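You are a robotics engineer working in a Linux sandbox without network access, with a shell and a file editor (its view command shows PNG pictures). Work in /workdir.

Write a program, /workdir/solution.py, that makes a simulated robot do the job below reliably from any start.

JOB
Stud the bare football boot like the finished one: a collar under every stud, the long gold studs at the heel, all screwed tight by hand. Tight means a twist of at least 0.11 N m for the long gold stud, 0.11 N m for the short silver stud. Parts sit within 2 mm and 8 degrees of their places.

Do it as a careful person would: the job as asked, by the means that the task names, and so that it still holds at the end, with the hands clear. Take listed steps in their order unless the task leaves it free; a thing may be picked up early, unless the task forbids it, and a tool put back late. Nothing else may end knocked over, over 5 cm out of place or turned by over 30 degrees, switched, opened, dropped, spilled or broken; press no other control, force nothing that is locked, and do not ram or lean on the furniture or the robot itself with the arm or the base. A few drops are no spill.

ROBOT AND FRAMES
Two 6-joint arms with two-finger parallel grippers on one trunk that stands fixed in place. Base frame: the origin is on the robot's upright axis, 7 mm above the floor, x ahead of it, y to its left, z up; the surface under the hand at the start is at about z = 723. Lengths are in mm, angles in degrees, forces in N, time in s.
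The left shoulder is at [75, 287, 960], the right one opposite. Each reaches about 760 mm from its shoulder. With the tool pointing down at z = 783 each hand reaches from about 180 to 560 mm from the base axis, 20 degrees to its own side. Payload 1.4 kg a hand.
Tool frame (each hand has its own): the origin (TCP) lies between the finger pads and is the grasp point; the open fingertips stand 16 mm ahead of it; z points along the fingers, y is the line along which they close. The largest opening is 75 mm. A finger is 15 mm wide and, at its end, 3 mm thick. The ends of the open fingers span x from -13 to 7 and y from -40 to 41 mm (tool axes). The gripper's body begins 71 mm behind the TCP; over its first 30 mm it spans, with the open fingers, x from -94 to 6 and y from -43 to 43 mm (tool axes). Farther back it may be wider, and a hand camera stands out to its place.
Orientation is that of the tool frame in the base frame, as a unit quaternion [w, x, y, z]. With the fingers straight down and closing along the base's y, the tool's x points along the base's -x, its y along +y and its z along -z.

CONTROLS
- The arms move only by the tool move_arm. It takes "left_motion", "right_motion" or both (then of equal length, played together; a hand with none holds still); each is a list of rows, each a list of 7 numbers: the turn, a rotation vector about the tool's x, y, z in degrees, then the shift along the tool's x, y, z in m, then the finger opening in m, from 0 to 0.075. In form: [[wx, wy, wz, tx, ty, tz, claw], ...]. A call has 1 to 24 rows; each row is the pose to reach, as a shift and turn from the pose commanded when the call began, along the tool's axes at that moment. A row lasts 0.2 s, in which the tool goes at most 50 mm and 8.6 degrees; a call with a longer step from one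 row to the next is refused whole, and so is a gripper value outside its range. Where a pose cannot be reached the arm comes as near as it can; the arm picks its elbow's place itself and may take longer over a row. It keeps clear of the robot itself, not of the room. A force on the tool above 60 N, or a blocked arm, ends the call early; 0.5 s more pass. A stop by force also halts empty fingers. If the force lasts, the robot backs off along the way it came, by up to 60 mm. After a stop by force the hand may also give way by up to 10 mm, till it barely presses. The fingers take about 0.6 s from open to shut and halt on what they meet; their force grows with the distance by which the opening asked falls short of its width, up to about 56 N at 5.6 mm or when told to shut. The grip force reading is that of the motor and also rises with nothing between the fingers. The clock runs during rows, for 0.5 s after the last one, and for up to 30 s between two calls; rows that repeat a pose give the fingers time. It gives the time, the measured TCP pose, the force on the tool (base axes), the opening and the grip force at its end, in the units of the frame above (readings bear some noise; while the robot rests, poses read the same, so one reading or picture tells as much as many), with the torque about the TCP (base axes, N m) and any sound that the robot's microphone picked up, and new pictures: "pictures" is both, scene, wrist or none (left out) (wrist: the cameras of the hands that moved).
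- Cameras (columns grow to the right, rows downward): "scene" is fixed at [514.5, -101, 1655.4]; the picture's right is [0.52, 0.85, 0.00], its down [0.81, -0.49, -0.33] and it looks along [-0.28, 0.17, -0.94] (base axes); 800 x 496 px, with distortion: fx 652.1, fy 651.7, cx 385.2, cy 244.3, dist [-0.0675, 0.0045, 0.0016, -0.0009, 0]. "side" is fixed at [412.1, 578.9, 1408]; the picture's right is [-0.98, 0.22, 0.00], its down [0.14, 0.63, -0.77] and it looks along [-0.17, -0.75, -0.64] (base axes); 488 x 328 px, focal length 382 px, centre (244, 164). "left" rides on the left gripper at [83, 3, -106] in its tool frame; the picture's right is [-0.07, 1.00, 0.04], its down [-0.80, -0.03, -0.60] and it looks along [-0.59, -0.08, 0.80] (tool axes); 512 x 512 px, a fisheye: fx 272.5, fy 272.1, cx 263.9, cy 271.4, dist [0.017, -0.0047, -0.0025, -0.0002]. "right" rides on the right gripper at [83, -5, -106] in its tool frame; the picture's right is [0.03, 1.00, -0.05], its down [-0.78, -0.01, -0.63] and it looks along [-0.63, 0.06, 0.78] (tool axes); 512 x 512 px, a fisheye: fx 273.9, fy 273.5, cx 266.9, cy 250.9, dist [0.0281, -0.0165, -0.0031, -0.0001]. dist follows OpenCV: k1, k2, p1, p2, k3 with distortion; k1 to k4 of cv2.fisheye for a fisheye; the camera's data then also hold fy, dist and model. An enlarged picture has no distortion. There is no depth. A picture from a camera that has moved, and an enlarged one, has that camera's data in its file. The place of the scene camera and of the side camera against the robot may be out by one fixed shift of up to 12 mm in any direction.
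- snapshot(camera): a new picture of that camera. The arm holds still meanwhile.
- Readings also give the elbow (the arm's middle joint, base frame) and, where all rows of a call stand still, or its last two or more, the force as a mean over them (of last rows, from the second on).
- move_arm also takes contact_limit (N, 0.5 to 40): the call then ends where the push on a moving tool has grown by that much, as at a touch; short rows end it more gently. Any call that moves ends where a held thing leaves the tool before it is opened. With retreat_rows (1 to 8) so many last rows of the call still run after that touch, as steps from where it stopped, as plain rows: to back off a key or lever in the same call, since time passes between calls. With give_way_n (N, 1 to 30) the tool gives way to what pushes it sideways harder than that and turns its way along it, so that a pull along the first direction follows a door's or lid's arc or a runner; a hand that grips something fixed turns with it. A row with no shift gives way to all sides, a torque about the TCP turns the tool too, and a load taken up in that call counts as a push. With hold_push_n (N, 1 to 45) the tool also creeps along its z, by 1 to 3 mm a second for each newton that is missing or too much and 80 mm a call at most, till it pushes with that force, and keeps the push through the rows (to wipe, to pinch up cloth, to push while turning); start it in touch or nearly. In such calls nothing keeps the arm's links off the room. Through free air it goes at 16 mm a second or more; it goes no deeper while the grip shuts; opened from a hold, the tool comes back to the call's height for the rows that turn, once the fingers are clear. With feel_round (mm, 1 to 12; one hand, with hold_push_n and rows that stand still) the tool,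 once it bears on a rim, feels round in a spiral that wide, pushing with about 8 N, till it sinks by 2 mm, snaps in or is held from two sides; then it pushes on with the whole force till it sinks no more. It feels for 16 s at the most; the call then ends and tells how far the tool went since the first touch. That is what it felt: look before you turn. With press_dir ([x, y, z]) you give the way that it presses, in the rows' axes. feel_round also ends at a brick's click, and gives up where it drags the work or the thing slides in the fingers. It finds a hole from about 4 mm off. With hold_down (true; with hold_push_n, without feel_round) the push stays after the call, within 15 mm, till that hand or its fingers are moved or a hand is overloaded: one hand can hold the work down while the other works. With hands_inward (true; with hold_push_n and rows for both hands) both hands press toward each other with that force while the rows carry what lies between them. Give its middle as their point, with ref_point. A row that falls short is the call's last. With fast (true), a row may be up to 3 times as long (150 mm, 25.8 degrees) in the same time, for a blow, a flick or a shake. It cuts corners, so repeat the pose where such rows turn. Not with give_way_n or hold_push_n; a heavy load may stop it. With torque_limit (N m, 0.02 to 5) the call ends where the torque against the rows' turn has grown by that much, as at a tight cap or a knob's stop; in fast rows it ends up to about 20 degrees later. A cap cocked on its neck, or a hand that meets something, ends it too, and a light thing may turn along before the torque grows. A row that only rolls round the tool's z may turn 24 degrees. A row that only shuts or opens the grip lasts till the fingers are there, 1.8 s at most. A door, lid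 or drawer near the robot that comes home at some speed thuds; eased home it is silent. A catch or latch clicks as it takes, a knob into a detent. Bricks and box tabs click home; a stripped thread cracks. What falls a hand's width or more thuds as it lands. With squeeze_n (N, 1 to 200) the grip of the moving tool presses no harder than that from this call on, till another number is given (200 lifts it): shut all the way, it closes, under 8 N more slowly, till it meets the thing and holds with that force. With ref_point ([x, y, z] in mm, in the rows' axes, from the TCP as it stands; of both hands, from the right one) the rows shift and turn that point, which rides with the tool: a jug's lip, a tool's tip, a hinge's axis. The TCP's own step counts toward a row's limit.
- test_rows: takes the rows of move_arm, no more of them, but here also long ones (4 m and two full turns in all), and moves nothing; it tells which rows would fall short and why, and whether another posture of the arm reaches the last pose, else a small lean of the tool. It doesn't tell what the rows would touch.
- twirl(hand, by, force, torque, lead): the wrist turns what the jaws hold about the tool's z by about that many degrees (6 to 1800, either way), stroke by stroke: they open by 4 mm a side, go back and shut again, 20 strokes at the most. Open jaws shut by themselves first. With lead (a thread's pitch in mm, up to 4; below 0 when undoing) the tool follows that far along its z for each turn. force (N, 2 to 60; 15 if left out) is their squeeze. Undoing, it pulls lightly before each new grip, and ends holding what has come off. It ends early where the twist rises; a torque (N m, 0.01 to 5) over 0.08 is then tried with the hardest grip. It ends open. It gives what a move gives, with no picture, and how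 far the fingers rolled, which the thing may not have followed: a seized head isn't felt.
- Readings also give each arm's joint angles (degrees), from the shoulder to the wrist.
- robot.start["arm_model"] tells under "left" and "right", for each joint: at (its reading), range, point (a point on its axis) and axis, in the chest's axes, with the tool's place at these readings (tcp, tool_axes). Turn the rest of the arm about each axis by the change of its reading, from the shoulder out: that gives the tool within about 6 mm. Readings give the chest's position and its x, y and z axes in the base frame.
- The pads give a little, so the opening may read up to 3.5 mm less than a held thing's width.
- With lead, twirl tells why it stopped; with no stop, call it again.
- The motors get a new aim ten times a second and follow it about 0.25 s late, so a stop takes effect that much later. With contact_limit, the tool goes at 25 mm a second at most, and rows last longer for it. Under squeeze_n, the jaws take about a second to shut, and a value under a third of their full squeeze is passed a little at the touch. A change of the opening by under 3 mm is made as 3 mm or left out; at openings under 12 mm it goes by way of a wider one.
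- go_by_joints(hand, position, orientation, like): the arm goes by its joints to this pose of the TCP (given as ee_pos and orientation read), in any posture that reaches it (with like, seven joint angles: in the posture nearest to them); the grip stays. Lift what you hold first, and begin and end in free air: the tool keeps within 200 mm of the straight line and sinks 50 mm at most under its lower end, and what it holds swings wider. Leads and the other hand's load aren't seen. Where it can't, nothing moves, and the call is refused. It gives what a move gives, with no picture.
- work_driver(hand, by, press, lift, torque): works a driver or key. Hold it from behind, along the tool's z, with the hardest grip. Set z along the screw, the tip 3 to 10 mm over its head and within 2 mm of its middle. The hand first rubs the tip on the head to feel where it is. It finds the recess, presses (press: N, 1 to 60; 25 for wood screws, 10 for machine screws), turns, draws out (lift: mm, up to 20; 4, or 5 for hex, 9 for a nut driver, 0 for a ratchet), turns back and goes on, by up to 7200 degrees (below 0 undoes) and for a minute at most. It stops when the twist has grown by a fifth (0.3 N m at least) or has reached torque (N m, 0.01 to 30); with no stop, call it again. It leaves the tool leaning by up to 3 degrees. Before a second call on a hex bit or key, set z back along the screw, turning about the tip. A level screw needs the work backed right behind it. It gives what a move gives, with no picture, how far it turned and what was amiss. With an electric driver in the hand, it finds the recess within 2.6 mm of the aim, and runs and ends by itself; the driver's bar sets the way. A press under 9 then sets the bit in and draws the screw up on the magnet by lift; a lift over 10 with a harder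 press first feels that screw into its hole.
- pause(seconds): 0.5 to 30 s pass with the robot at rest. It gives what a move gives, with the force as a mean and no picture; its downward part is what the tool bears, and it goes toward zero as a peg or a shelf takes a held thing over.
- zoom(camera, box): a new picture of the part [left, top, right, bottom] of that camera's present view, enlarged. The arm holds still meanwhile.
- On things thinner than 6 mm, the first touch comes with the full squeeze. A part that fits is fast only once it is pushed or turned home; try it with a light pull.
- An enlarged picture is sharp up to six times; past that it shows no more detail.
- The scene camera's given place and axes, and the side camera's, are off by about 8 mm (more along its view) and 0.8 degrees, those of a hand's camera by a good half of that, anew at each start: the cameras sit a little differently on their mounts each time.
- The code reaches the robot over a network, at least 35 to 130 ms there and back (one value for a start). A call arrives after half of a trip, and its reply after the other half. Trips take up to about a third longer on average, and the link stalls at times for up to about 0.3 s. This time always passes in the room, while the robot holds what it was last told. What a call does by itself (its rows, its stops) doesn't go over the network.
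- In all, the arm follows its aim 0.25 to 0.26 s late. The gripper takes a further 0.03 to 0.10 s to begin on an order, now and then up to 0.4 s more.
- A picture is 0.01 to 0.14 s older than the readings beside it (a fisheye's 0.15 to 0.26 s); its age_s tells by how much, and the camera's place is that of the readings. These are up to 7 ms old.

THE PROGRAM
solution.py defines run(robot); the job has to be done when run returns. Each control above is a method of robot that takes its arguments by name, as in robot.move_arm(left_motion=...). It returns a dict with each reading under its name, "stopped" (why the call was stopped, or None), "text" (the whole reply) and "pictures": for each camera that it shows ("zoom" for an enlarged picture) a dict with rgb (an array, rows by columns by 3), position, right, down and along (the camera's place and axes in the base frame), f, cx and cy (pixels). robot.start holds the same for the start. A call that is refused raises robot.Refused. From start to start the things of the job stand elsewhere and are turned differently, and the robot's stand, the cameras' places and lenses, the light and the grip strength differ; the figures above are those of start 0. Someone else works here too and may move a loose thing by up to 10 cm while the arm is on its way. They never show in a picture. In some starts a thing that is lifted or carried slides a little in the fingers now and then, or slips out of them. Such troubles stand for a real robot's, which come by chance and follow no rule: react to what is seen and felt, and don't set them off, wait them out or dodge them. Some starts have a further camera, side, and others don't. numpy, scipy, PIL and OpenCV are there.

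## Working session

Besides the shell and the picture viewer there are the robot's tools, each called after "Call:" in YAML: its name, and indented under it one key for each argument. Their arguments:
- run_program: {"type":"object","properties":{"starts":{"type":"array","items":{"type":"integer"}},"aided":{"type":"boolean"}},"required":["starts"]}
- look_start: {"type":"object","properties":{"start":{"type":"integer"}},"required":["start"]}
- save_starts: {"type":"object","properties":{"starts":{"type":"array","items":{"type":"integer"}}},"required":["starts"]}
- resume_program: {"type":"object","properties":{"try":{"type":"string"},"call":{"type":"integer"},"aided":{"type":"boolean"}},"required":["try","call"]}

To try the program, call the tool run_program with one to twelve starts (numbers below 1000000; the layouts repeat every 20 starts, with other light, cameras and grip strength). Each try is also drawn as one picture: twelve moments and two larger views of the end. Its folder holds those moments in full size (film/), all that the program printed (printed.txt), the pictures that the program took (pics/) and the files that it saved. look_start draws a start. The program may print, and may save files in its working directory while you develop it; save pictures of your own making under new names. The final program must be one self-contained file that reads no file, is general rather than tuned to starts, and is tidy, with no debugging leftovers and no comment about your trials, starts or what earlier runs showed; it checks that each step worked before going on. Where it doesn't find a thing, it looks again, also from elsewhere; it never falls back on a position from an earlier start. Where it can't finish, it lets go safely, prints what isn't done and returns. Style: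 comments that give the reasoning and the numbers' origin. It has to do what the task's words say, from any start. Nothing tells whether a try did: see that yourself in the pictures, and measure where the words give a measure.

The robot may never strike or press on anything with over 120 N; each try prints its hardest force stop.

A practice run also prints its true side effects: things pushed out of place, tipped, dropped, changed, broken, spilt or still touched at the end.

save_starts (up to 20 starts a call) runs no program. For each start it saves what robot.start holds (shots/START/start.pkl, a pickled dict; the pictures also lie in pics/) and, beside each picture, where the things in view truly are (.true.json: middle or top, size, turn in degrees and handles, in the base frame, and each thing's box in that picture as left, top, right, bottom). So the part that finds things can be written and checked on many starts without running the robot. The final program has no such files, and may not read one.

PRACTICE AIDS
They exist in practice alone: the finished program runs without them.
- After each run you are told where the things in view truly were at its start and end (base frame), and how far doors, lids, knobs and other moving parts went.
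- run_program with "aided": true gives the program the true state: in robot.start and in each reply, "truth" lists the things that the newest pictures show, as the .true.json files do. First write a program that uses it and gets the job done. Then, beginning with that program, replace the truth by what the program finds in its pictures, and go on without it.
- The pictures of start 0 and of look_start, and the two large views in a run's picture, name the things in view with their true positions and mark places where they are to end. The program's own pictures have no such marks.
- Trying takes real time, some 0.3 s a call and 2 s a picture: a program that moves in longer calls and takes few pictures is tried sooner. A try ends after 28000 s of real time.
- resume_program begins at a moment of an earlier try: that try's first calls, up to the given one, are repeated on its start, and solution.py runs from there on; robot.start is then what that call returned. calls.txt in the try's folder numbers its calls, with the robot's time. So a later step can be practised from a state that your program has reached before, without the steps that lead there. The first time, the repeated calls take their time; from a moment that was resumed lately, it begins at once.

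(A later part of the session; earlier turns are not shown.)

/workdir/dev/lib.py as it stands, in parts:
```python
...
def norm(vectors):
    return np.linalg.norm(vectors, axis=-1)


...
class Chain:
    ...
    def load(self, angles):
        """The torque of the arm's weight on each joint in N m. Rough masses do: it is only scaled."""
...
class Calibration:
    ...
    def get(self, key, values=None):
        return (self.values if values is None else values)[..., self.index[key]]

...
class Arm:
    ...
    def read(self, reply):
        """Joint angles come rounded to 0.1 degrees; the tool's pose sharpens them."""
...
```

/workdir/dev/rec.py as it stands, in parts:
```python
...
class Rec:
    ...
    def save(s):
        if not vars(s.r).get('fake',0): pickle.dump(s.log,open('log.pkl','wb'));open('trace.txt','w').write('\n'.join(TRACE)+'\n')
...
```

View /tmp/m.png

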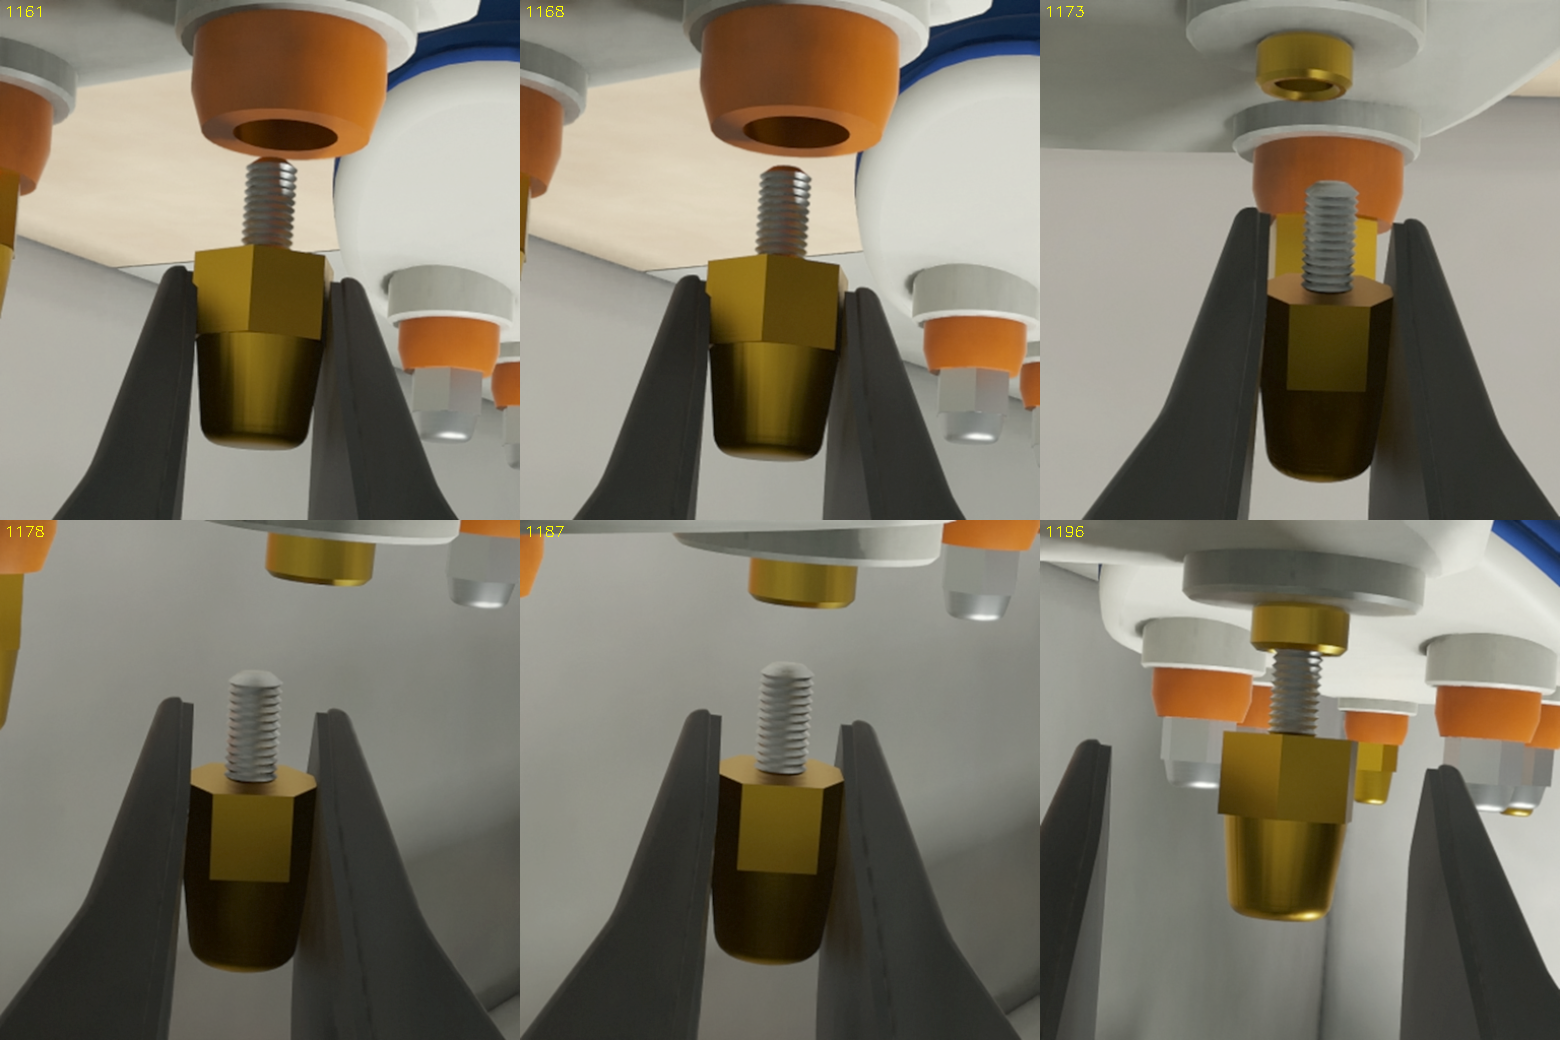

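```bash
cd /workdir && cat dev/call.py; cat > dev/tru.py <<'E'
import pickle,sys,numpy as np
d='/workdir/runs/'+sys.argv[1];log=pickle.load(open(d+'/log.pkl','rb'))
a,b=int(sys.argv[2]),int(sys.argv[3])
for k in range(a,b+1):
    name,kw,o,n=log[k]
    if isinstance(o,str): continue
    t=o.get('truth')
    print(k,name,None if t is None else len(t))
    if t and len(sys.argv)>4:
        for x in t: print('   ',{q:v for q,v in x.items() if q!='box'})
E
dev/py dev/tru.py 036_start58 1166 1173; dev/py dev/tru.py 036_start58 1168 1168 v | cut -c1-260
```

```text
from replay import *
for a in sys.argv[1:]:
    n,ks=a.split(':');F=Fake('/workdir/runs/'+n)
    for k in map(int,ks.split(',')):
        name,kw,o,_=F.log[k];h='left' if 'left_motion' in kw else 'right'
        print(n[4:],k,name[:4],len(kw.get(h+'_motion',[])),kw.get('squeeze_n'),'t',o.get('time'),'w',o.get(h+'_grip_width'),'g',o.get(h+'_grip_force'),'F',o.get(h+'_contact_force'),o.get(h+'_ee_pos'),(o['stopped'] or '')[:17],[l[:50] for l in o['text'].split('\n') if 'heard' in l])
1166 move_arm 15
1167 snapshot 15
1168 zoom 15
1169 move_arm 15
1170 move_arm 15
1171 move_arm 15
1172 snapshot 15
1173 zoom 15
1168 zoom 15
    {'name': 'stud collar', 'centre': [596.0, -205.0, 889.0], 'size': [17.0, 17.0, 8.0], 'yaw': 5.0, 'tilt': 0, 'foot_top_z': [885.0, 894.0]}
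    {'name': 'stud collar', 'centre': [541.0, -42.0, 889.0], 'size': [17.0, 17.0, 8.0], 'yaw': -103.0, 'tilt': 0, 'foot_top_z': [885.0, 894.0]}
    {'name': 'stud collar', 'centre': [582.0, -39.0, 889.0], 'size': [17.0, 17.0, 8.0], 'yaw': -82.0, 'tilt': 0, 'foot_top_z': [885.0, 894.0]}
    {'name': 'stud collar', 'centre': [540.0, -160.0, 889.0], 'size': [17.0, 17.0, 8.0], 'yaw': -114.0, 'tilt': 0, 'foot_top_z': [885.0, 894.0]}
    {'name': 'stud collar', 'centre': [597.0, -158.0, 889.0], 'size': [17.0, 17.0, 8.0], 'yaw': 3.0, 'tilt': 0, 'foot_top_z': [885.0, 894.0]}
    {'name': 'stud collar', 'centre': [546.0, -207.0, 889.0], 'size': [17.0, 17.0, 8.0], 'yaw': -121.0, 'tilt': 0, 'foot_top_z': [885.0, 894.0]}
    {'name': 'long gold stud', 'centre': [581.0, -39.0, 897.0], 'size': [14.0, 12.0, 26.0], 'yaw': -38.0, 'tilt': 0, 'foot_top_z': [884.0, 911.0]}
    {'name': 'long gold stud', 'centre': [543.0, -41.0, 910.0], 'size': [14.0, 12.0, 26.0], 'yaw': 159.0, 'tilt': 1, 'foot_top_z': [897.0, 923.0]}
    {'name': 'short silver stud', 'centre': [404.0, -12.0, 745.0], 'size': [14.0, 12.0, 22.0], 'yaw': 143.0, 'tilt': 90, 'foot_top_z': [739.0, 751.0]}
    {'name': 'short silver stud', 'centre': [597.0, -157.0, 895.0], 'size': [14.0, 12.0, 22.0], 'yaw': 114.0, 'tilt': 0, 'foot_top_z': [884.0, 906.0]}
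    {'name': 'short silver stud', 'centre': [597.0, -204.0, 895.0], 'size': [14.0, 12.0, 22.0], 'yaw': 150.0, 'tilt': 0, 'foot_top_z': [884.0, 906.0]}
    {'name': 'short silver stud', 'centre': [509.0, -271.0, 745.0], 'size': [14.0, 12.0, 22.0], 'yaw': 128.0, 'tilt': 90, 'foot_top_z': [739.0, 751.0]}
    {'name': 'bare football boot', 'centre': [567.0, -132.0, 814.0], 'size': [249.0, 104.0, 150.0], 'yaw': -87.0, 'tilt': 0, 'foot_top_z': [739.0, 889.0]}
    {'name': 'boot work board', 'centre': [488.0, 4.0, 741.0], 'size': [604.0, 273.0, 21.0], 'yaw': -87.0, 'tilt': 0, 'foot_top_z': [731.0, 751.0]}
    {'name': 'finished football boot', 'centre': [551.0, 163.0, 825.0], 'size': [249.0, 104.0, 172.0], 'yaw': -87.0, 'tilt': 0, 'foot_top_z': [739.0, 911.0]}
```

```bash
cd /workdir && dev/py dev/tru.py 036_start58 1169 1172 v | grep -E "^1|gold|54[0-9].0, -4|collar.*tilt': [1-9]" | cut -c1-200; cat dev/along.py
```

```text
1169 move_arm 15
    {'name': 'stud collar', 'centre': [534.0, -43.0, 892.0], 'size': [17.0, 17.0, 8.0], 'yaw': -73.0, 'tilt': 19, 'foot_top_z': [885.0, 899.0]}
    {'name': 'long gold stud', 'centre': [582.0, -39.0, 897.0], 'size': [14.0, 12.0, 26.0], 'yaw': -38.0, 'tilt': 0, 'foot_top_z': [884.0, 911.0]}
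    {'name': 'long gold stud', 'centre': [541.0, -41.0, 911.0], 'size': [14.0, 12.0, 26.0], 'yaw': -123.0, 'tilt': 23, 'foot_top_z': [896.0, 926.0]}
1170 move_arm 15
    {'name': 'stud collar', 'centre': [526.0, -38.0, 891.0], 'size': [17.0, 17.0, 8.0], 'yaw': -80.0, 'tilt': 19, 'foot_top_z': [884.0, 899.0]}
    {'name': 'long gold stud', 'centre': [582.0, -39.0, 897.0], 'size': [14.0, 12.0, 26.0], 'yaw': -38.0, 'tilt': 0, 'foot_top_z': [884.0, 911.0]}
    {'name': 'long gold stud', 'centre': [537.0, -39.0, 906.0], 'size': [14.0, 12.0, 26.0], 'yaw': 177.0, 'tilt': 23, 'foot_top_z': [891.0, 921.0]}
1171 move_arm 15
    {'name': 'long gold stud', 'centre': [582.0, -39.0, 897.0], 'size': [14.0, 12.0, 26.0], 'yaw': -38.0, 'tilt': 0, 'foot_top_z': [884.0, 911.0]}
    {'name': 'long gold stud', 'centre': [538.0, -39.0, 912.0], 'size': [14.0, 12.0, 26.0], 'yaw': 177.0, 'tilt': 23, 'foot_top_z': [898.0, 927.0]}
1172 snapshot 15
    {'name': 'long gold stud', 'centre': [582.0, -39.0, 897.0], 'size': [14.0, 12.0, 26.0], 'yaw': -38.0, 'tilt': 0, 'foot_top_z': [884.0, 911.0]}
    {'name': 'long gold stud', 'centre': [538.0, -39.0, 912.0], 'size': [14.0, 12.0, 26.0], 'yaw': 177.0, 'tilt': 23, 'foot_top_z': [898.0, 927.0]}
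import sys,re,glob,numpy as np
R=[]
for d in sorted(glob.glob(f'/workdir/runs/{sys.argv[1]}*')):
    c=None
    for l in open(d+'/trace.txt'):
        try: v=[np.array(x.split(),float) for x in re.findall(r'\[([-\d. e]*)\]',l)]
        except: continue
        w=l.split()
        if len(w)<2: continue
        if w[1]=='bring': c=np.zeros(5) if 'stud' in l else None;gold='gold' in l;c0=v[1];n=0;h=float(w[w.index('hold')+1])
        elif c is None: continue
        elif w[1]=='held':
            c+=v[2];g=float(w[-1]);n+=1
            if n==1: c1=c.copy()
        elif w[1]=='off': off=v[1]
        elif w[1]=='down': dn=v[1]
        elif w[1]=='turned': R.append((int(d[-2:]),gold,h,c0[0],c1[0],c[0],c[2],c[3],off[0],dn[0]-off[0],dn[1]-off[1],dn[2],g,float(w[-1])));c=None
R=np.array(R);np.set_printoptions(precision=2,suppress=True,linewidth=150,threshold=10**6)
R=R[(R[:,12]>12.2)&(np.abs(R[:,2]-58)<6)]
for g in(0,1):
    C=R[R[:,1]==g];print(g,len(C));print(np.percentile(C[:,3:12],[10,50,90],axis=0))
ok=R[:,13]>12;print(np.corrcoef(R[ok][:,[5,9]].T)[0,1],np.polyfit(R[ok,5],R[ok,9],1))
for a,b in zip([-9,-.5,0,.5,1],[-.5,0,.5,1,9]):
    k=(R[:,5]>=a)&(R[:,5]<b);print(a,b,k.sum(),(~ok&k).sum(),np.median(R[k,9]).round(2),R[k,9].std().round(2))
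for s in np.unique(R[:,0]): k=R[:,0]==s;print(int(s),R[k,5].round(1),R[k,9].round(1),R[k,11].round(1),(~ok[k]).astype(int))
```

```bash
cd /workdir && cat > dev/along2.py <<'E'
import sys,re,glob,pickle,numpy as np
from scipy.spatial.transform import Rotation as Ro
R=[]
def T(o,h):
    w,*v=o[h+'_orientation'];M=np.eye(4);M[:3,:3]=Ro.from_quat([*v,w]).as_matrix();M[:3,3]=o[h+'_ee_pos'];return M
for d in sorted(glob.glob(f'/workdir/runs/{sys.argv[1]}*')):
    c=None;log=pickle.load(open(d+'/log.pkl','rb'))
    for l in open(d+'/trace.txt'):
        try: v=[np.array(x.split(),float) for x in re.findall(r'\[([-\d. e]*)\]',l)]
        except: continue
        w=l.split()
        if len(w)<2: continue
        k=int(v[0][0])
        if w[1]=='bring': c=np.zeros(5) if 'stud' in l else None;gold='gold' in l;c0=v[1];n=0;h=float(w[w.index('hold')+1]);sock=int(w[2]);tr=0
        elif c is None: continue
        elif w[1]=='held':
            c+=v[2];g=float(w[-1]);n+=1
        elif w[1]=='off': off=v[1];ko=k
        elif w[1]=='down':
            dn=v[1];hand='left' if 'left_motion' in log[k][1] else 'right'
            if isinstance(log[k][2],str): continue
            A,B=T(log[ko][2],hand),T(log[k][2],hand);t=log[ko][2]['truth']
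            st=min((x for x in t if x['name'].endswith('stud')),key=lambda x:np.linalg.norm(x['centre']-A[:3,3]-14*A[:3,2]))
            co=min((x for x in t if x['name'].endswith('collar')),key=lambda x:np.linalg.norm(np.subtract(x['centre'],st['centre'])))
            tip=np.r_[st['centre'][:2],st['centre'][2]-st['size'][2]/2,1];tip=(B@np.linalg.inv(A)@tip)[:3]
            side=A[:3,1]*[1,1,0];side/=np.linalg.norm(side);ah=np.cross(side,[0,0,1])
            e=(tip-co['centre'])@np.c_[ah,side,[0,0,1]]
            t2=log[k][2]['truth'];s2=min((x for x in t2 if x['name']==st['name']),key=lambda x:np.linalg.norm(np.subtract(x['centre'],st['centre'])))
            R.append([int(d.split('start')[1]),k,sock,tr,gold,h,g,c[0],dn[0],e[0]-dn[0],e[1]-dn[1],e[2]-dn[2],dn[2],st['tilt'],s2['tilt'],np.nan]);tr+=1
        elif w[1]=='pull' and R and np.isnan(R[-1][-1]): R[-1][-1]=v[1][2]
        elif w[1]=='stroke': c=None
R=np.array(R);np.set_printoptions(precision=1,suppress=True,linewidth=170,threshold=10**6)
np.save('/tmp/al.npy',R)
print('start k sock try gold hold gap corr dn err_a err_s err_z dnz tilt tilt2 pull')
for r in R: print(' '.join('%g'%round(x,1) for x in r))
F=R[(R[:,3]==0)&(abs(R[:,9])<5)]
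print(len(F),'err',F[:,9].mean().round(2),F[:,9].std().round(2),'side',F[:,10].mean().round(2),F[:,10].std().round(2))
for b in (0,.25,.5,.75,1): print(b,(F[:,9]+b*F[:,7]).mean().round(2),(F[:,9]+b*F[:,7]).std().round(2))
E
dev/py dev/along2.py 036
```

```text
Traceback (most recent call last):
  File "/workdir/dev/along2.py", line 22, in <module>
    A,B=T(log[ko][2],hand),T(log[k][2],hand);t=log[ko][2]['truth']
        ~^^^^^^^^^^^^^^^^^
  File "/workdir/dev/along2.py", line 5, in T
    w,*v=o[h+'_orientation'];M=np.eye(4);M[:3,:3]=Ro.from_quat([*v,w]).as_matrix();M[:3,3]=o[h+'_ee_pos'];return M
         ~^^^^^^^^^^^^^^^^^^
KeyError: 'right_orientation'
```

```bash
cd /workdir && python3 - <<'E'
s=open('dev/along2.py').read()
s=s.replace("A,B=T(log[ko][2],hand)","kk=max(j for j in range(ko+1) if not isinstance(log[j][2],str) and hand+'_orientation' in log[j][2]);A,B=T(log[kk][2],hand)")
open('dev/along2.py','w').write(s)
E
dev/py dev/along2.py 036
```

```text
start k sock try gold hold gap corr dn err_a err_s err_z dnz tilt tilt2 pull
56 393 0 0 1 58.1 12.8 0.3 -0.4 -0.6 -0.2 -0 -1.7 2 0 1.4
56 712 3 0 1 58.1 12.8 0.4 -0 -0.3 -0.2 -0.1 -1.2 2 0 1.2
56 988 1 0 0 58.3 12.8 0.9 -0.8 -0.7 0.5 -0.6 -1.4 2 0 1.9
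56 1218 2 0 0 58 12.8 0.4 -0 -0.4 -0.2 -1 -1.4 1 0 1.8
56 1481 4 0 0 58 12.8 -0.1 0.2 -0.8 -0.2 -0.8 -1.4 2 0 1.2
56 1679 5 0 0 58 12.8 0.9 -0.2 0.2 0.5 0.1 -2 2 0 1.6
57 346 0 0 1 58.1 12.9 1.1 -0.4 -1.2 0.2 -0.6 -0 1 2 0.9
57 691 3 0 1 63 12.9 0.6 -0.6 0.6 0.1 -0.4 -0.8 1 0 1.1
57 916 1 0 0 42.1 12.1 0.4 -0.3 0.5 0.1 0.4 -1.1 1 0 1.6
57 1138 2 0 0 58 12.9 0.5 -0.3 0.4 0.3 -0.4 -0.4 2 0 1.5
57 1342 4 0 0 58.4 12.9 0.6 0 0.8 0 -0.3 -1 2 0 1.4
57 1614 5 0 0 58 12.9 0.4 -0.3 -2 0.8 0 -0.2 1 1 5.6
57 1648 5 1 0 58 11.1 2.1 1 -46.7 -5.2 -0.1 0.1 1 2 7.7
57 1977 5 0 0 57.7 12.9 2.4 1.5 -3.1 -0.6 -0.5 5.8 4 3 nan
57 1997 5 1 0 57.7 12.9 2.2 1.7 -2.6 0.1 -0.2 6.2 1 1 nan
57 2004 5 2 0 57.7 12.9 2.4 -0.2 -0.6 1.1 -0 6.2 1 1 nan
57 2025 5 3 0 57.7 12.9 2.4 2.9 -1.8 -0.4 -0.1 6.3 2 2 nan
57 2036 5 4 0 57.7 12.9 2.5 -1.3 -0.6 0.2 0 6.2 3 3 nan
57 2077 5 0 0 54.6 12.9 0.1 1.4 -3.7 -0.9 -0.5 6 3 3 nan
57 2094 5 1 0 54.6 12.9 -0.3 1.8 -2.7 0.4 -0.6 6 2 2 nan
57 2109 5 2 0 54.6 12.9 -0.2 -0.5 -1.8 0.4 -0.6 6 2 2 nan
57 2139 5 3 0 54.6 12.9 -0.1 4 -3.1 0.1 -0.6 6.6 3 2 nan
57 2191 5 4 0 54.6 12.9 -0.2 -1.7 -1.6 0.5 -0.9 5.4 3 3 nan
58 350 0 0 1 58.5 12.8 -0.5 1.2 3.8 2.1 1.2 3.7 2 2 nan
58 362 0 1 1 58.5 12.8 -0.2 3.4 1.7 0.3 0.8 4 2 2 nan
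58 378 0 2 1 58.5 12.8 -0.2 -1.2 -0.1 0.7 0.6 -1.3 1 0 0.8
58 685 1 0 0 42.4 12.6 -0.4 -0.3 0.3 -0.4 1.1 -2.4 2 0 0.6
58 982 2 0 0 63.4 12.8 0.2 -0.2 0.9 0.6 0.9 -1.8 1 0 1.3
58 1169 3 0 1 42 12.4 -1.1 0.3 1.4 0.3 0.6 0.1 1 23 7.2
58 1188 3 1 1 42 11.1 -5.5 1 -25.4 31.7 0.3 -1.2 1 0 0.9
58 1451 4 0 0 57.4 12.8 -0.3 1.1 -1.3 -1 -0.4 1.2 5 0 0.5
58 1644 5 0 0 58.4 12.8 2.5 1.3 -2.2 0.2 0.9 -0.4 5 0 0.6
59 424 0 0 1 63.2 13 1.6 -0.6 -2 -0.4 -0.2 -0.3 1 1 1.9
59 864 1 0 0 58.2 13 0.8 -0.6 0.1 -0.7 -0.9 -0.6 2 2 1.9
59 1206 2 0 0 58.1 13 0.6 -0.1 0.7 0.2 -0.5 -2 2 0 1.7
59 1602 3 0 1 57.9 13 0.8 -0.4 -2.2 -0.1 -0.2 -0.2 2 3 1.3
59 1984 4 0 0 58.2 12.8 0.2 -0.4 -0.4 0.7 -0.8 -1.7 1 0 1.6
59 2250 5 0 0 58.4 13 -0.3 -0.5 -2.5 0.1 -0.2 -0.4 2 3 11.3
59 2276 5 1 0 58.4 13 -1.1 0.6 0.2 0.3 -0.3 -1.6 0 0 1.3
60 518 0 0 1 57.8 12.9 0.4 -0.2 -0.9 1.3 -0.2 -0.3 2 0 1
60 800 3 0 1 58 12.9 0.3 -0.4 0.6 0.4 -0.8 0.2 2 0 1.3
60 1027 1 0 0 58.1 12.9 0.8 -0 0.3 0.7 -0.8 0 2 0 1.1
60 1295 2 0 0 58.2 12.9 0.9 0 0.5 -0 -0.7 -0.5 2 0 1
60 1541 4 0 0 57.7 12.9 1.1 -0.2 -1.7 -0.1 -0.4 -0 1 0 1.2
60 1774 5 0 0 57.6 12.9 0 -0.2 0.1 0.2 -0.1 0.1 2 0 1.2
63 411 0 0 1 57.9 12.9 0.6 -0.4 -0.1 -0 -0 -1.1 1 0 1.3
63 613 1 0 0 42 11.1 0.1 -0.9 0.6 -0.1 -1.5 -1.1 2 0 0.9
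63 838 3 0 1 58.5 12.9 0.4 -0.2 0.1 0.6 -0.6 -0.8 3 0 1
63 1005 2 0 0 65.9 12.9 0.2 0.1 -0.3 0 -0.7 -1.2 1 0 1.6
63 1169 4 0 0 29.5 12.9 0.9 -0.6 0.2 0.7 -0.7 -1.2 1 0 0.8
63 1378 5 0 0 58 12.9 0.6 0.2 -1.8 -0.4 -0.3 -1.2 0 0 1.4
66 381 0 0 1 62.7 12.7 -2.5 -0.1 -1.3 -1 -0.8 -0.3 2 2 6.3
66 402 0 1 1 62.7 11.6 -1.5 0 0.5 0.2 -0.3 -0.2 1 0 1.5
66 1198 1 0 0 63.7 12.7 -0.7 0 1 0.3 -0.5 -0.8 1 0 1.5
66 1556 2 0 0 63.1 12.7 0.1 -1.1 0.5 -0.5 -0.6 -1 0 0 2
66 1926 3 0 1 63.5 12.7 4 0.4 -7.6 0.2 -0.6 4.2 4 5 nan
66 1943 3 1 1 63.5 12.7 4.1 1.4 -7.1 -0.2 -0.6 4.1 4 4 nan
66 1958 3 2 1 63.5 12.7 4.2 -1 -6 0 -1.4 4.2 4 5 nan
66 1989 3 3 1 63.5 12.7 4.2 2.4 -4.6 0.5 -0.9 0.3 5 5 14.2
66 2020 3 4 1 63.5 12.7 2.3 -2.2 1.2 -0.3 -0.1 -1 3 0 2.1
66 2375 4 0 0 58.3 12.7 -0.5 -0.2 0.4 0.1 -0.8 -1 2 0 1
67 326 0 0 1 58 12.9 1.4 -0.3 -0.9 -0.5 0.5 -0.4 2 0 0.6
67 679 1 0 0 57.6 12.9 -0.4 0.1 0.5 0 0.1 -0.8 3 0 0.3
67 870 2 0 0 58.4 12.9 1 -0.7 1.4 -1.6 0.4 -0.6 3 0 0.8
67 1147 3 0 1 57.7 12.9 -0 -0.6 1 0.2 -0.1 -0.5 1 0 0.5
67 1383 4 0 0 62.8 12.9 5.1 0.5 -4.3 -0.5 0 4.3 7 7 nan
67 1392 4 1 0 62.8 12.9 5 2 -4.9 -0.7 -0.3 4.5 7 7 nan
67 1408 4 2 0 62.8 12.9 5 -0.6 -5.3 -1.2 -0.1 4.7 7 7 nan
67 1418 4 3 0 62.8 12.9 5.2 3.5 -5.6 -0.6 -0.7 4.7 7 7 nan
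67 1429 4 4 0 62.8 12.9 5.9 -1.1 -6.2 -1 -0.6 4.8 8 8 nan
67 1480 4 0 0 56.3 12.9 -0.1 0.8 -6.6 -0.3 0.3 4.7 6 6 nan
67 1496 4 1 0 56.3 12.9 -0.8 2.1 -5.9 -0.9 0 4.6 6 6 nan
67 1504 4 2 0 56.3 12.9 -0.8 -0.4 -5 -0.5 -0.2 4.7 6 6 nan
67 1512 4 3 0 56.3 12.9 -0.7 3.2 -5.8 -1 0.1 4.4 6 6 nan
67 1523 4 4 0 56.3 12.9 0.1 -1.6 -6.7 -0.5 -0.6 4.8 6 7 nan
67 1593 4 0 0 62.6 12.9 0.8 0 -1.5 -0.5 0.7 -0.3 1 0 0.9
67 1825 5 0 0 58.6 12.9 1.3 0.1 -0.9 0.5 1.3 -0.7 3 0 0.3
69 330 0 0 1 58 12.8 -0.2 -0.4 -0.4 0.3 0 -0.4 1 0 0.6
69 562 1 0 0 58.8 12.8 -0.5 -0.2 -0.2 -0.8 0.1 -1 0 0 0.7
69 787 2 0 0 57.9 12.8 -0.9 -0.1 -0.7 -1 0.8 -1.1 0 0 0.8
69 1024 3 0 1 57.9 12.8 0.4 0.1 0.8 -0.7 0.2 -0.1 1 2 0.2
69 1261 5 0 0 57.9 12.8 0.4 -0.1 -1.3 0.2 0.7 -1.1 1 0 0.8
71 407 0 0 1 66.3 13.1 2.6 -0.2 -0.9 0.1 -0.5 -1.1 1 0 1.3
71 621 3 0 1 57.8 13.1 0.1 -0.4 -0 0.1 -1.6 -1.2 2 0 1.2
71 811 1 0 0 41.4 13.1 0.5 -0.2 -0.3 -0.3 -1.3 -0.5 2 0 1.6
71 1106 2 0 0 43.1 12 -0.4 -0.4 -0.7 -0.7 -0.6 -1.6 1 0 1.1
71 1306 4 0 0 58.9 13.1 0.5 0.2 -0.7 -0.5 -0.9 -1.2 0 0 1.7
71 1535 5 0 0 57.9 13.1 -0.2 -0.2 -0.3 0.9 -0.6 -1.2 1 0 2
72 335 0 0 1 66.3 12.9 0.6 -0 1.3 -0.5 -0.2 -0.5 0 0 1.8
72 674 3 0 1 58.1 12.9 0.4 -0.2 0.6 -0.4 -0.1 -0.1 1 0 1.4
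72 1005 1 0 0 65.5 12.9 -0.5 0.2 0 0.1 -0.8 -0.4 0 0 2.1
72 1361 2 0 0 58.2 12.9 -0.2 -0.1 0.3 -1.1 0.5 -0.2 2 0 1.4
72 1720 4 0 0 57.4 12.9 -0.5 -0.3 -0.4 0.1 0.1 -0.5 0 0 1.5
72 2043 5 0 0 58 12.9 -0.8 -0.3 0.4 0.1 -0 -0.2 2 0 1.4
73 386 0 0 1 58 12.8 -0.8 -0.1 -0 -0.8 0 -1.4 3 0 1.6
73 697 1 0 0 58.2 12.8 0.4 0.2 0.4 0.6 -0.1 -1.8 3 0 1.5
73 1016 2 0 0 47.7 12.6 0.2 -0 0.4 0.6 -0.1 -1.5 1 0 1.5
73 1314 3 0 1 58.1 12.8 0 1 3.1 0.2 -0.7 3.8 1 2 nan
73 1321 3 1 1 58.1 12.8 -0.1 2.4 1.3 -0.2 -1.1 4.4 2 2 nan
73 1340 3 2 1 58.1 12.8 0.1 -1.4 0.9 -0.4 -0.7 -1.1 2 0 1.5
73 1593 4 0 0 58.2 12.8 0.1 -0 -0.4 -0.4 -0.7 -1.2 4 0 1.4
73 1799 5 0 0 58.5 12.8 1 -0.8 1.7 -0.2 0.2 -1.7 3 0 1.3
72 err -0.24 1.32 side -0.03 0.59
0 -0.24 1.32
0.25 -0.15 1.24
0.5 -0.05 1.2
0.75 0.04 1.21
1 0.14 1.27
```

```bash
cd /workdir && dev/tr 036_start67 1340 1384 settle | tail -22; dev/tr 036_start67 1455 1481 settle | tail -17; dev/tr 036_start66 1895 1927 settle | tail -17;  dev/py dev/replay.py 036_start67 4 400 1368 1369 1381 1382 1478 1479 1591 1592
```

```text
[1344] aside [-119. -140. 1.91] 120.00
[1348] look 5 missing 0 [-2.1 1.53 -.08] boot [3.31 2.09 .92]
[1353] grasp right short silver stud [-122. -134.43 7.91] cost 4.95 gap 29 yaw 120.01 tilt -32.00 True
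[1355] look 6 missing 0 [-.35 .43 -.39] boot [3.31 2.09 .92]
[1356] examine short silver stud 47.35 [-.52 -1.3 -1.8] [-.5 .87 -.] [-.85 .53 .01]
[1356] grasp right short silver stud [-122.52 -135.72 6.11] cost 11.37 gap 29 yaw 148.11 tilt -27.00 True
[1358] look 6 missing 0 [-.93 -1.91 -.46] boot [3.29 2.08 .91]
[1359] examine short silver stud 46.55 [.07 .02 -.16] [-.85 .53 .01] [-.85 .53 .]
[1361] look 6 missing 0 [-.61 .46 -.51] boot [3.29 2.09 .91]
[1364] look 6 missing 0 [-.66 .31 -.15] boot [3.29 2.09 .91]
[1369] closed 12.88 22.00 [-.63 -. .54 -.3 -.04 -.06]
[1370] bring 4 short silver stud hold 62.81 run 15 corner [-1.12 . 13.18]
[1373] look 10 missing -8 [.26 -.31 .58] boot [2.75 2.69 .7]
[1374] held [19.75 24.74 25.25] [5.03 .37 .53 2.82 -6.42] gap 12.88
[1374] off [5.72 -.55 45.77]
[1376] look 11 missing -10 [-.86 2.16 -.1] boot [2.86 2.72 .76]
[1377] held [30.55 24.35 25.12] [.4 .06 . .15 .] gap 12.88
[1377] off [-.11 1.48 8.22]
[1381] look 12 missing -12 [.14 .64 -.03] boot [2.77 2.96 .76]
[1382] held [31.2 27.03 26.95] [-.33 -.02 . . .1] gap 12.88
[1382] off [-.05 .2 7.35]
[1383] down [.54 -.37 4.34]
[1456] off [-1.63 4.51 38.29]
[1458] look 12 missing -12 [1.37 -.89 -.63] boot [1.68 2.1 .7]
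[1459] held [32.15 25.54 22.01] [.7 .14 .01 .34 -.15] gap 12.88
[1459] off [.54 -2.12 6.07]
[1465] look 12 missing -12 [.02 -1.19 .28] boot [1.55 2.64 .48]
[1466] held [29.2 26.18 18.06] [-.06 -.01 -.01 -.13 .12] gap 12.88
[1466] off [-1.18 -1.09 7.65]
[1472] look 11 missing -10 [-.44 .04 .14] boot [1.81 2.79 .53]
[1473] held [32.7 27.03 27.5] [.39 .01 .01 -.11 -.04] gap 12.88
[1473] off [-.14 .6 7.37]
[1475] look 11 missing -10 [-.17 -.13 .04] boot [1.95 2.85 .54]
[1476] held [33.55 26.61 14.19] [-.37 .01 .04 .09 -.04] gap 12.88
[1476] off [-.85 .19 7.4]
[1478] look 11 missing -10 [-.09 -.02 .19] boot [2. 2.95 .57]
[1479] held [32.05 25.33 27.24] [-.2 -.05 -.05 .03 .01] gap 12.88
[1479] off [-.12 -.19 7.91]
[1480] down [.75 -.95 4.74]
[1895] look 3 missing 0 [-1. -1.58 -.18] boot [-.81 3.94 -2.37]
[1896] examine long gold stud 59.95 [5.15 -5.23 -2.43] [-.5 -.87 -.] [-.53 -.85 .01]
[1898] look 3 missing 0 [-1.28 1.55 .96] boot [-.89 3.9 -2.4]
[1901] look 2 missing 0 [.45 -.77 -.08] boot [-.87 3.9 -2.39]
[1910] closed 12.72 23.80 [.73 -.32 .54 -.05 .93 .6]
[1911] bring 3 long gold stud hold 63.53 run 9 corner [-1.13 . 12.54]
[1914] look 6 missing -4 [-1.81 3.7 .6] boot [-.91 3.58 -2.5]
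[1915] held [35.55 31.11 30.22] [4.48 .02 .09 2.6 -4.54] gap 12.72
[1915] off [6.35 7.07 47.43]
[1917] look 7 missing -4 [2.19 -3.2 -1.13] boot [-1.73 3.42 -2.19]
[1918] held [43.55 36.59 36.72] [-.74 .06 .05 .2 -.03] gap 12.72
[1918] off [-2.56 -2.93 7.28]
[1924] look 7 missing -4 [-.3 -.08 .01] boot [-1.69 3.58 -2.18]
[1925] held [43.7 35.91 37.15] [.3 -.04 -.03 -.09 -.06] gap 12.72
[1925] off [.07 .28 7.03]
[1926] down [.41 -.48 4.19]
```

View /tmp/m.png

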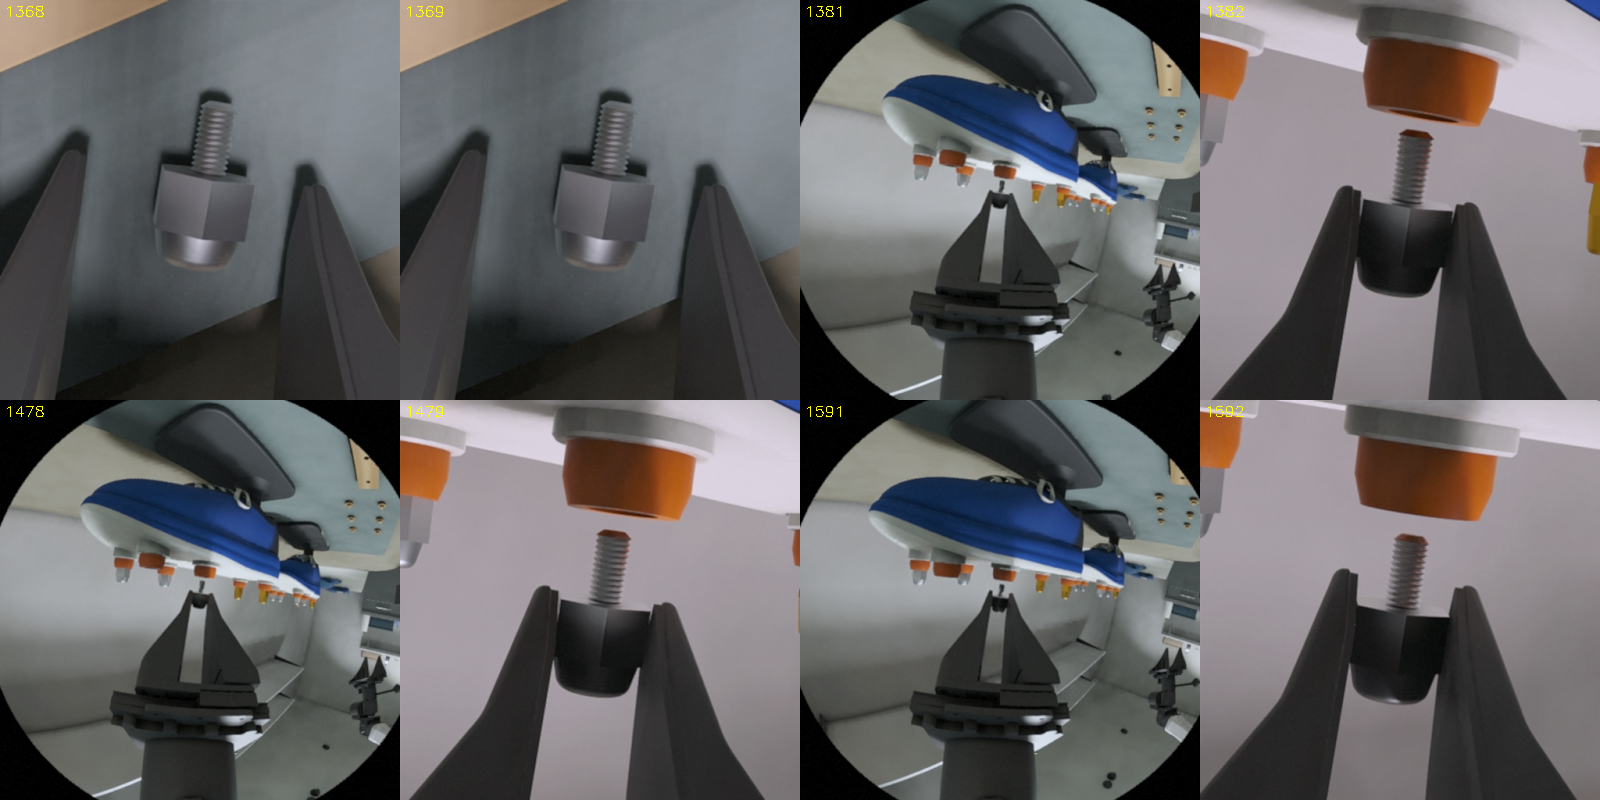

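```bash
cd /workdir && grep -n "SETBACK" runs/036_start66/trace.txt runs/036_start57/trace.txt runs/036_start72/trace.txt runs/036_start59/trace.txt | cut -c1-150; dev/tr 036_start57 1590 1660 'settle|look' | cut -c1-130
```

```text
runs/036_start66/trace.txt:440:[745] SETBACK the right arm did not get to its aim: stopped in row 1 (right hand): the held thing left the tool; the co
runs/036_start66/trace.txt:453:[790] SETBACK the fingers did not get down to their place
runs/036_start66/trace.txt:471:[853] SETBACK the right arm did not get to its aim: stopped in row 1 (right hand): the held thing left the tool; the co
runs/036_start66/trace.txt:489:[917] SETBACK the right arm did not get to its aim: stopped in row 1 (right hand): the held thing left the tool; the co
runs/036_start66/trace.txt:507:[973] SETBACK the right arm did not get to its aim: stopped in row 1 (right hand): the held thing left the tool; the co
runs/036_start66/trace.txt:525:[1030] SETBACK the right arm did not get to its aim: stopped in row 1 (right hand): the held thing left the tool; the c
runs/036_start66/trace.txt:541:[1086] SETBACK the fingers did not get hold of a short silver stud
runs/036_start66/trace.txt:1515:[2690] SETBACK the fingers did not get down to their place
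runs/036_start57/trace.txt:1047:[1697] SETBACK the left arm did not get to its aim: stopped in row 6 (left hand): the held thing left the tool; the co
runs/036_start57/trace.txt:1061:[1733] SETBACK a collar is gone from its socket
runs/036_start57/trace.txt:1219:[2037] SETBACK the thread of a short silver stud does not catch
runs/036_start57/trace.txt:1301:[2193] SETBACK the thread of a short silver stud does not catch
runs/036_start57/trace.txt:1339:[2271] SETBACK a collar is gone from its socket
runs/036_start57/trace.txt:1345:[2414] SETBACK no loose collar is to be seen
runs/036_start57/trace.txt:1348:[2571] SETBACK no loose collar is to be seen
runs/036_start57/trace.txt:1351:[2731] SETBACK no loose collar is to be seen
runs/036_start72/trace.txt:591:[872] SETBACK the left arm did not get to its aim: stopped in row 1 (left hand): the held thing left the tool; the comm
runs/036_start59/trace.txt:448:[696] SETBACK the right arm did not get to its aim: stopped in row 1 (right hand): the held thing left the tool; the co
runs/036_start59/trace.txt:474:[771] SETBACK a short silver stud is no longer where it was seen
[1592] held [28.05 28.9 31.15] [-.61 .04 -.18 .2 2.9] gap 12.94
[1592] off [-.69 -.41 6.31]
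[1601] held [38.1 32.39 32.81] [-.25 .03 .02 .08 .34] gap 12.94
[1601] off [.05 -.49 7.2]
[1610] held [31.9 32.26 33.66] [.08 -.02 -.03 -.05 -.15] gap 12.94
[1610] off [.34 -.03 6.78]
[1613] held [28.2 28.01 24.52] [.02 .02 .01 2.68 -.1] gap 12.94
[1613] off [-.29 .22 5.55]
[1614] down [-.29 .37 -.16]
[1615] turned [.08 2.4 -1.98] 12.94
[1616] pull [.52 -.64 5.62 -.46 -.39 .01] 12.94
[1618] held [34.15 31.11 28.6] [1.18 -.27 -1.43 2.24 -3.22] gap 12.94
[1618] off [1.76 .86 4.88]
[1627] held [27.15 29.84 27.75] [-2.9 .22 -.3 .12 3.5] gap 12.94
[1627] off [-5.71 -1.06 4.01]
[1636] held [21.3 31.41 6.54] [2.64 -.06 -1.19 6.58 14.21] gap 11.12
[1636] off [-.12 -1.44 8.44]
[1639] held [30.4 26.99 26.39] [.82 -.08 -.05 .1 .28] gap 11.12
[1639] off [3.31 1.11 9.26]
[1647] held [32.8 27.88 28.31] [-.01 .02 -. -.11 -.] gap 11.12
[1647] off [-.3 -.28 6.48]
[1648] down [.95 -.24 .06]
[1649] turned [2.35 5.28 -6.21] 11.12
[1650] pull [.88 -.49 7.73 -.55 -.64 .06] 11.12
[1652] held [28. 23.38 23.12] [-6.01 -.12 -4.57 -.12 1.57] gap 11.12
[1652] off [4.56 5.59 2.02]
[1655] held [37.2 31.62 31.62] [-.11 -.02 -.02 -.12 .04] gap 11.12
[1655] off [4.87 5.72 8.05]
```

```bash
cd /workdir && dev/tr 036_start66 700 856 'look' | cut -c1-150 | tail -42; dev/py dev/call.py 036_start66:742,743,744,745,852,853 036_start72:870,871,872 036_start59:694,695,696;  dev/tr 036_start72 850 872 'look|settle' | cut -c1-150;  dev/tr 036_start59 670 696 'look|settle' | cut -c1-150; dev/py dev/replay.py 036_start66 4 400 735 760 850 1085
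```

```text
[707] fitted long g 48.95 [.29 .69 8.28] [1.1 .03] free [1.7 .68 8.43]
[707] settle 0 [.53 .79 -.63 .13 .09 -.14]
[708] closed 11.25 height 8.28 False 977.30
[724] fitted long g 49.10 [.27 .73 8.11] [.94 .07] free [1.58 .72 8.26]
[725] settle 1 [.44 -.01 .07 -.12 .21 -.26]
[726] closed 11.25 height 8.11 False 994.10
[742] fitted long g 48.75 [.28 .72 8.04] [1.08 .02] free [1.7 .71 8.21]
[742] settle 0 [.57 .29 -.09 .03 -.01 -.07]
[743] closed 11.25 height 8.04 False 1010.90
[745] BALK [22.95 55.42 53.68 13.42 66.56 -16.12] ["right joints allow a turn about the tool's z of: [130.0, -100.0]", 'stopped in row 1 (right hand):
[745] SETBACK the right arm did not get to its aim: stopped in row 1 (right hand): the held thing left the tool; the commanded pose is now the measure
[745] STEP 0 long gold stud time 1013.00
[771] found scene short silver stud [-48.84 -151.81 6.05] [-.13 .99 .01] 56.30
[771] found scene short silver stud [-161.85 25.22 -2.64] [.79 -.62 .] 49.15
[771] found scene short silver stud [-53.4 -308.85 6.06] [-.98 -.22 .] 44.40
[771] found scene short silver stud [-40.79 -204.39 6.09] [.75 .66 -.01] 44.35
[771] found scene long gold stud [-46.51 -74.14 6.12] [.45 -.89 .] 41.85
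[772] stroke right 7 60.00 49.50
[778] settle 1 [-.88 -.78 1.56 .07 -.61 -.09]
[782] settle 1 [.21 .21 .66 -.59 -.46 .12]
[790] settle 7 [2.73 -1.82 2.06 -1.16 -.43 -1.31]
[790] SETBACK the fingers did not get down to their place
[790] STEP 0 long gold stud time 1079.00
[815] found scene short silver stud [-48.83 -151.81 6.05] [-.13 .99 .01] 57.65
[815] found scene short silver stud [-161.86 25.22 -2.65] [.78 -.62 .01] 46.65
[815] found scene short silver stud [-53.39 -308.81 6.06] [-.98 -.22 .] 43.90
[815] found scene short silver stud [-40.79 -204.39 6.1] [.75 .66 -.01] 43.35
[815] found scene long gold stud [-46.5 -74.14 6.12] [.45 -.89 .] 42.85
[816] stroke right 7 60.00 49.51
[822] settle 1 [-.59 .78 -.71 .57 -.39 .39]
[835] settle 8 [.24 -.12 2.71 -.08 -.73 -.22]
[839] settle 4 [-.84 -.24 -.29 -.13 -.48 -.14]
[843] fitted long g 50.25 [.17 .87 8.17] [.58 .18] free [.91 .87 8.25]
[849] settle 6 [.83 -.04 -.29 -.41 .44 -1.24]
[850] closed 11.25 height 8.17 False 1160.70
[853] BALK [24.31 53.99 56.17 11.72 72.16 -12.43] ["right joints allow a turn about the tool's z of: [130.0, -100.0]", 'stopped in row 1 (right hand):
[853] SETBACK the right arm did not get to its aim: stopped in row 1 (right hand): the held thing left the tool; the commanded pose is now the measure
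[853] STEP 0 long gold stud time 1163.90
start66 742 zoom 0 None t None w None g None F None None  []
start66 743 move 1 35 t 1010.9 w 11.5 g 34.3 F [3.4, 0.1, 1.1] [647.9, 12.1, 916.9]  []
start66 744 move 1 None t 1011.7 w 11.5 g 35.2 F [13.9, 3.3, 1.2] [646.7, 13.1, 917.7]  []
start66 745 move 1 None t 1013.0 w 0.0 g 42.1 F [-2.6, -1.8, 0.1] [646.4, 9.8, 926.6] stopped in row 1  []
start66 852 move 1 None t 1162.3 w 11.5 g 33.9 F [14.6, 4.1, 0.5] [646.3, 14.5, 918.0]  []
start66 853 move 1 None t 1163.9 w 0.0 g 12.1 F [-0.5, 1.5, 1.6] [644.5, 11.9, 926.7] stopped in row 1  []
start72 870 move 1 None t 1243.5 w 8.0 g 34.8 F [-12.8, 2.5, 0.9] [557.2, 145.5, 926.7]  []
start72 871 move 1 None t 1244.3 w 8.0 g 34.1 F [-12.2, 2.5, 1.7] [557.8, 146.2, 926.9]  []
start72 872 move 1 None t 1245.8 w 0.0 g 41.7 F [-0.8, 0.2, 1.0] [558.2, 149.6, 929.5] stopped in row 1  []
start59 694 move 1 None t 905.7 w 7.8 g 27.5 F [-13.2, -9.3, 1.5] [592.9, 51.2, 926.2]  []
start59 695 move 1 None t 906.4 w 7.6 g 26.0 F [-14.3, -10.3, 1.2] [592.4, 53.0, 925.3]  []
start59 696 move 1 None t 907.8 w 0.0 g 39.3 F [-1.6, -0.1, 0.7] [587.7, 55.6, 914.5] stopped in row 1  []
[852] fitted long g 34.40 [-.01 .2 8.39] [.37 .07] free [.04 .2 8.38]
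[853] closed 11.02 height 8.39 False 1229.20
[872] BALK [11.11 33.78 78.21 33.87 63.14 -34.78] ["left joints allow a turn about the tool's z of: [80.0, -160.0]", 'stopped in row 1 (left hand): th
[872] SETBACK the left arm did not get to its aim: stopped in row 1 (left hand): the held thing left the tool; the commanded pose is now the measured 
[872] STEP 3 long gold stud time 49.50
[684] fitted long g 38.35 [.17 .84 8.04] [1.52 -.02] free [1.94 .85 8.21]
[686] closed 10.56 height 8.04 False 898.30
[696] BALK [36.43 47. 70.85 4.5 102.76 10.68] ["right joints allow a turn about the tool's z of: [100.0, -130.0]", 'stopped in row 1 (right hand): the
[696] SETBACK the right arm did not get to its aim: stopped in row 1 (right hand): the held thing left the tool; the commanded pose is now the measure
[696] STEP 0 long gold stud time 907.80
```

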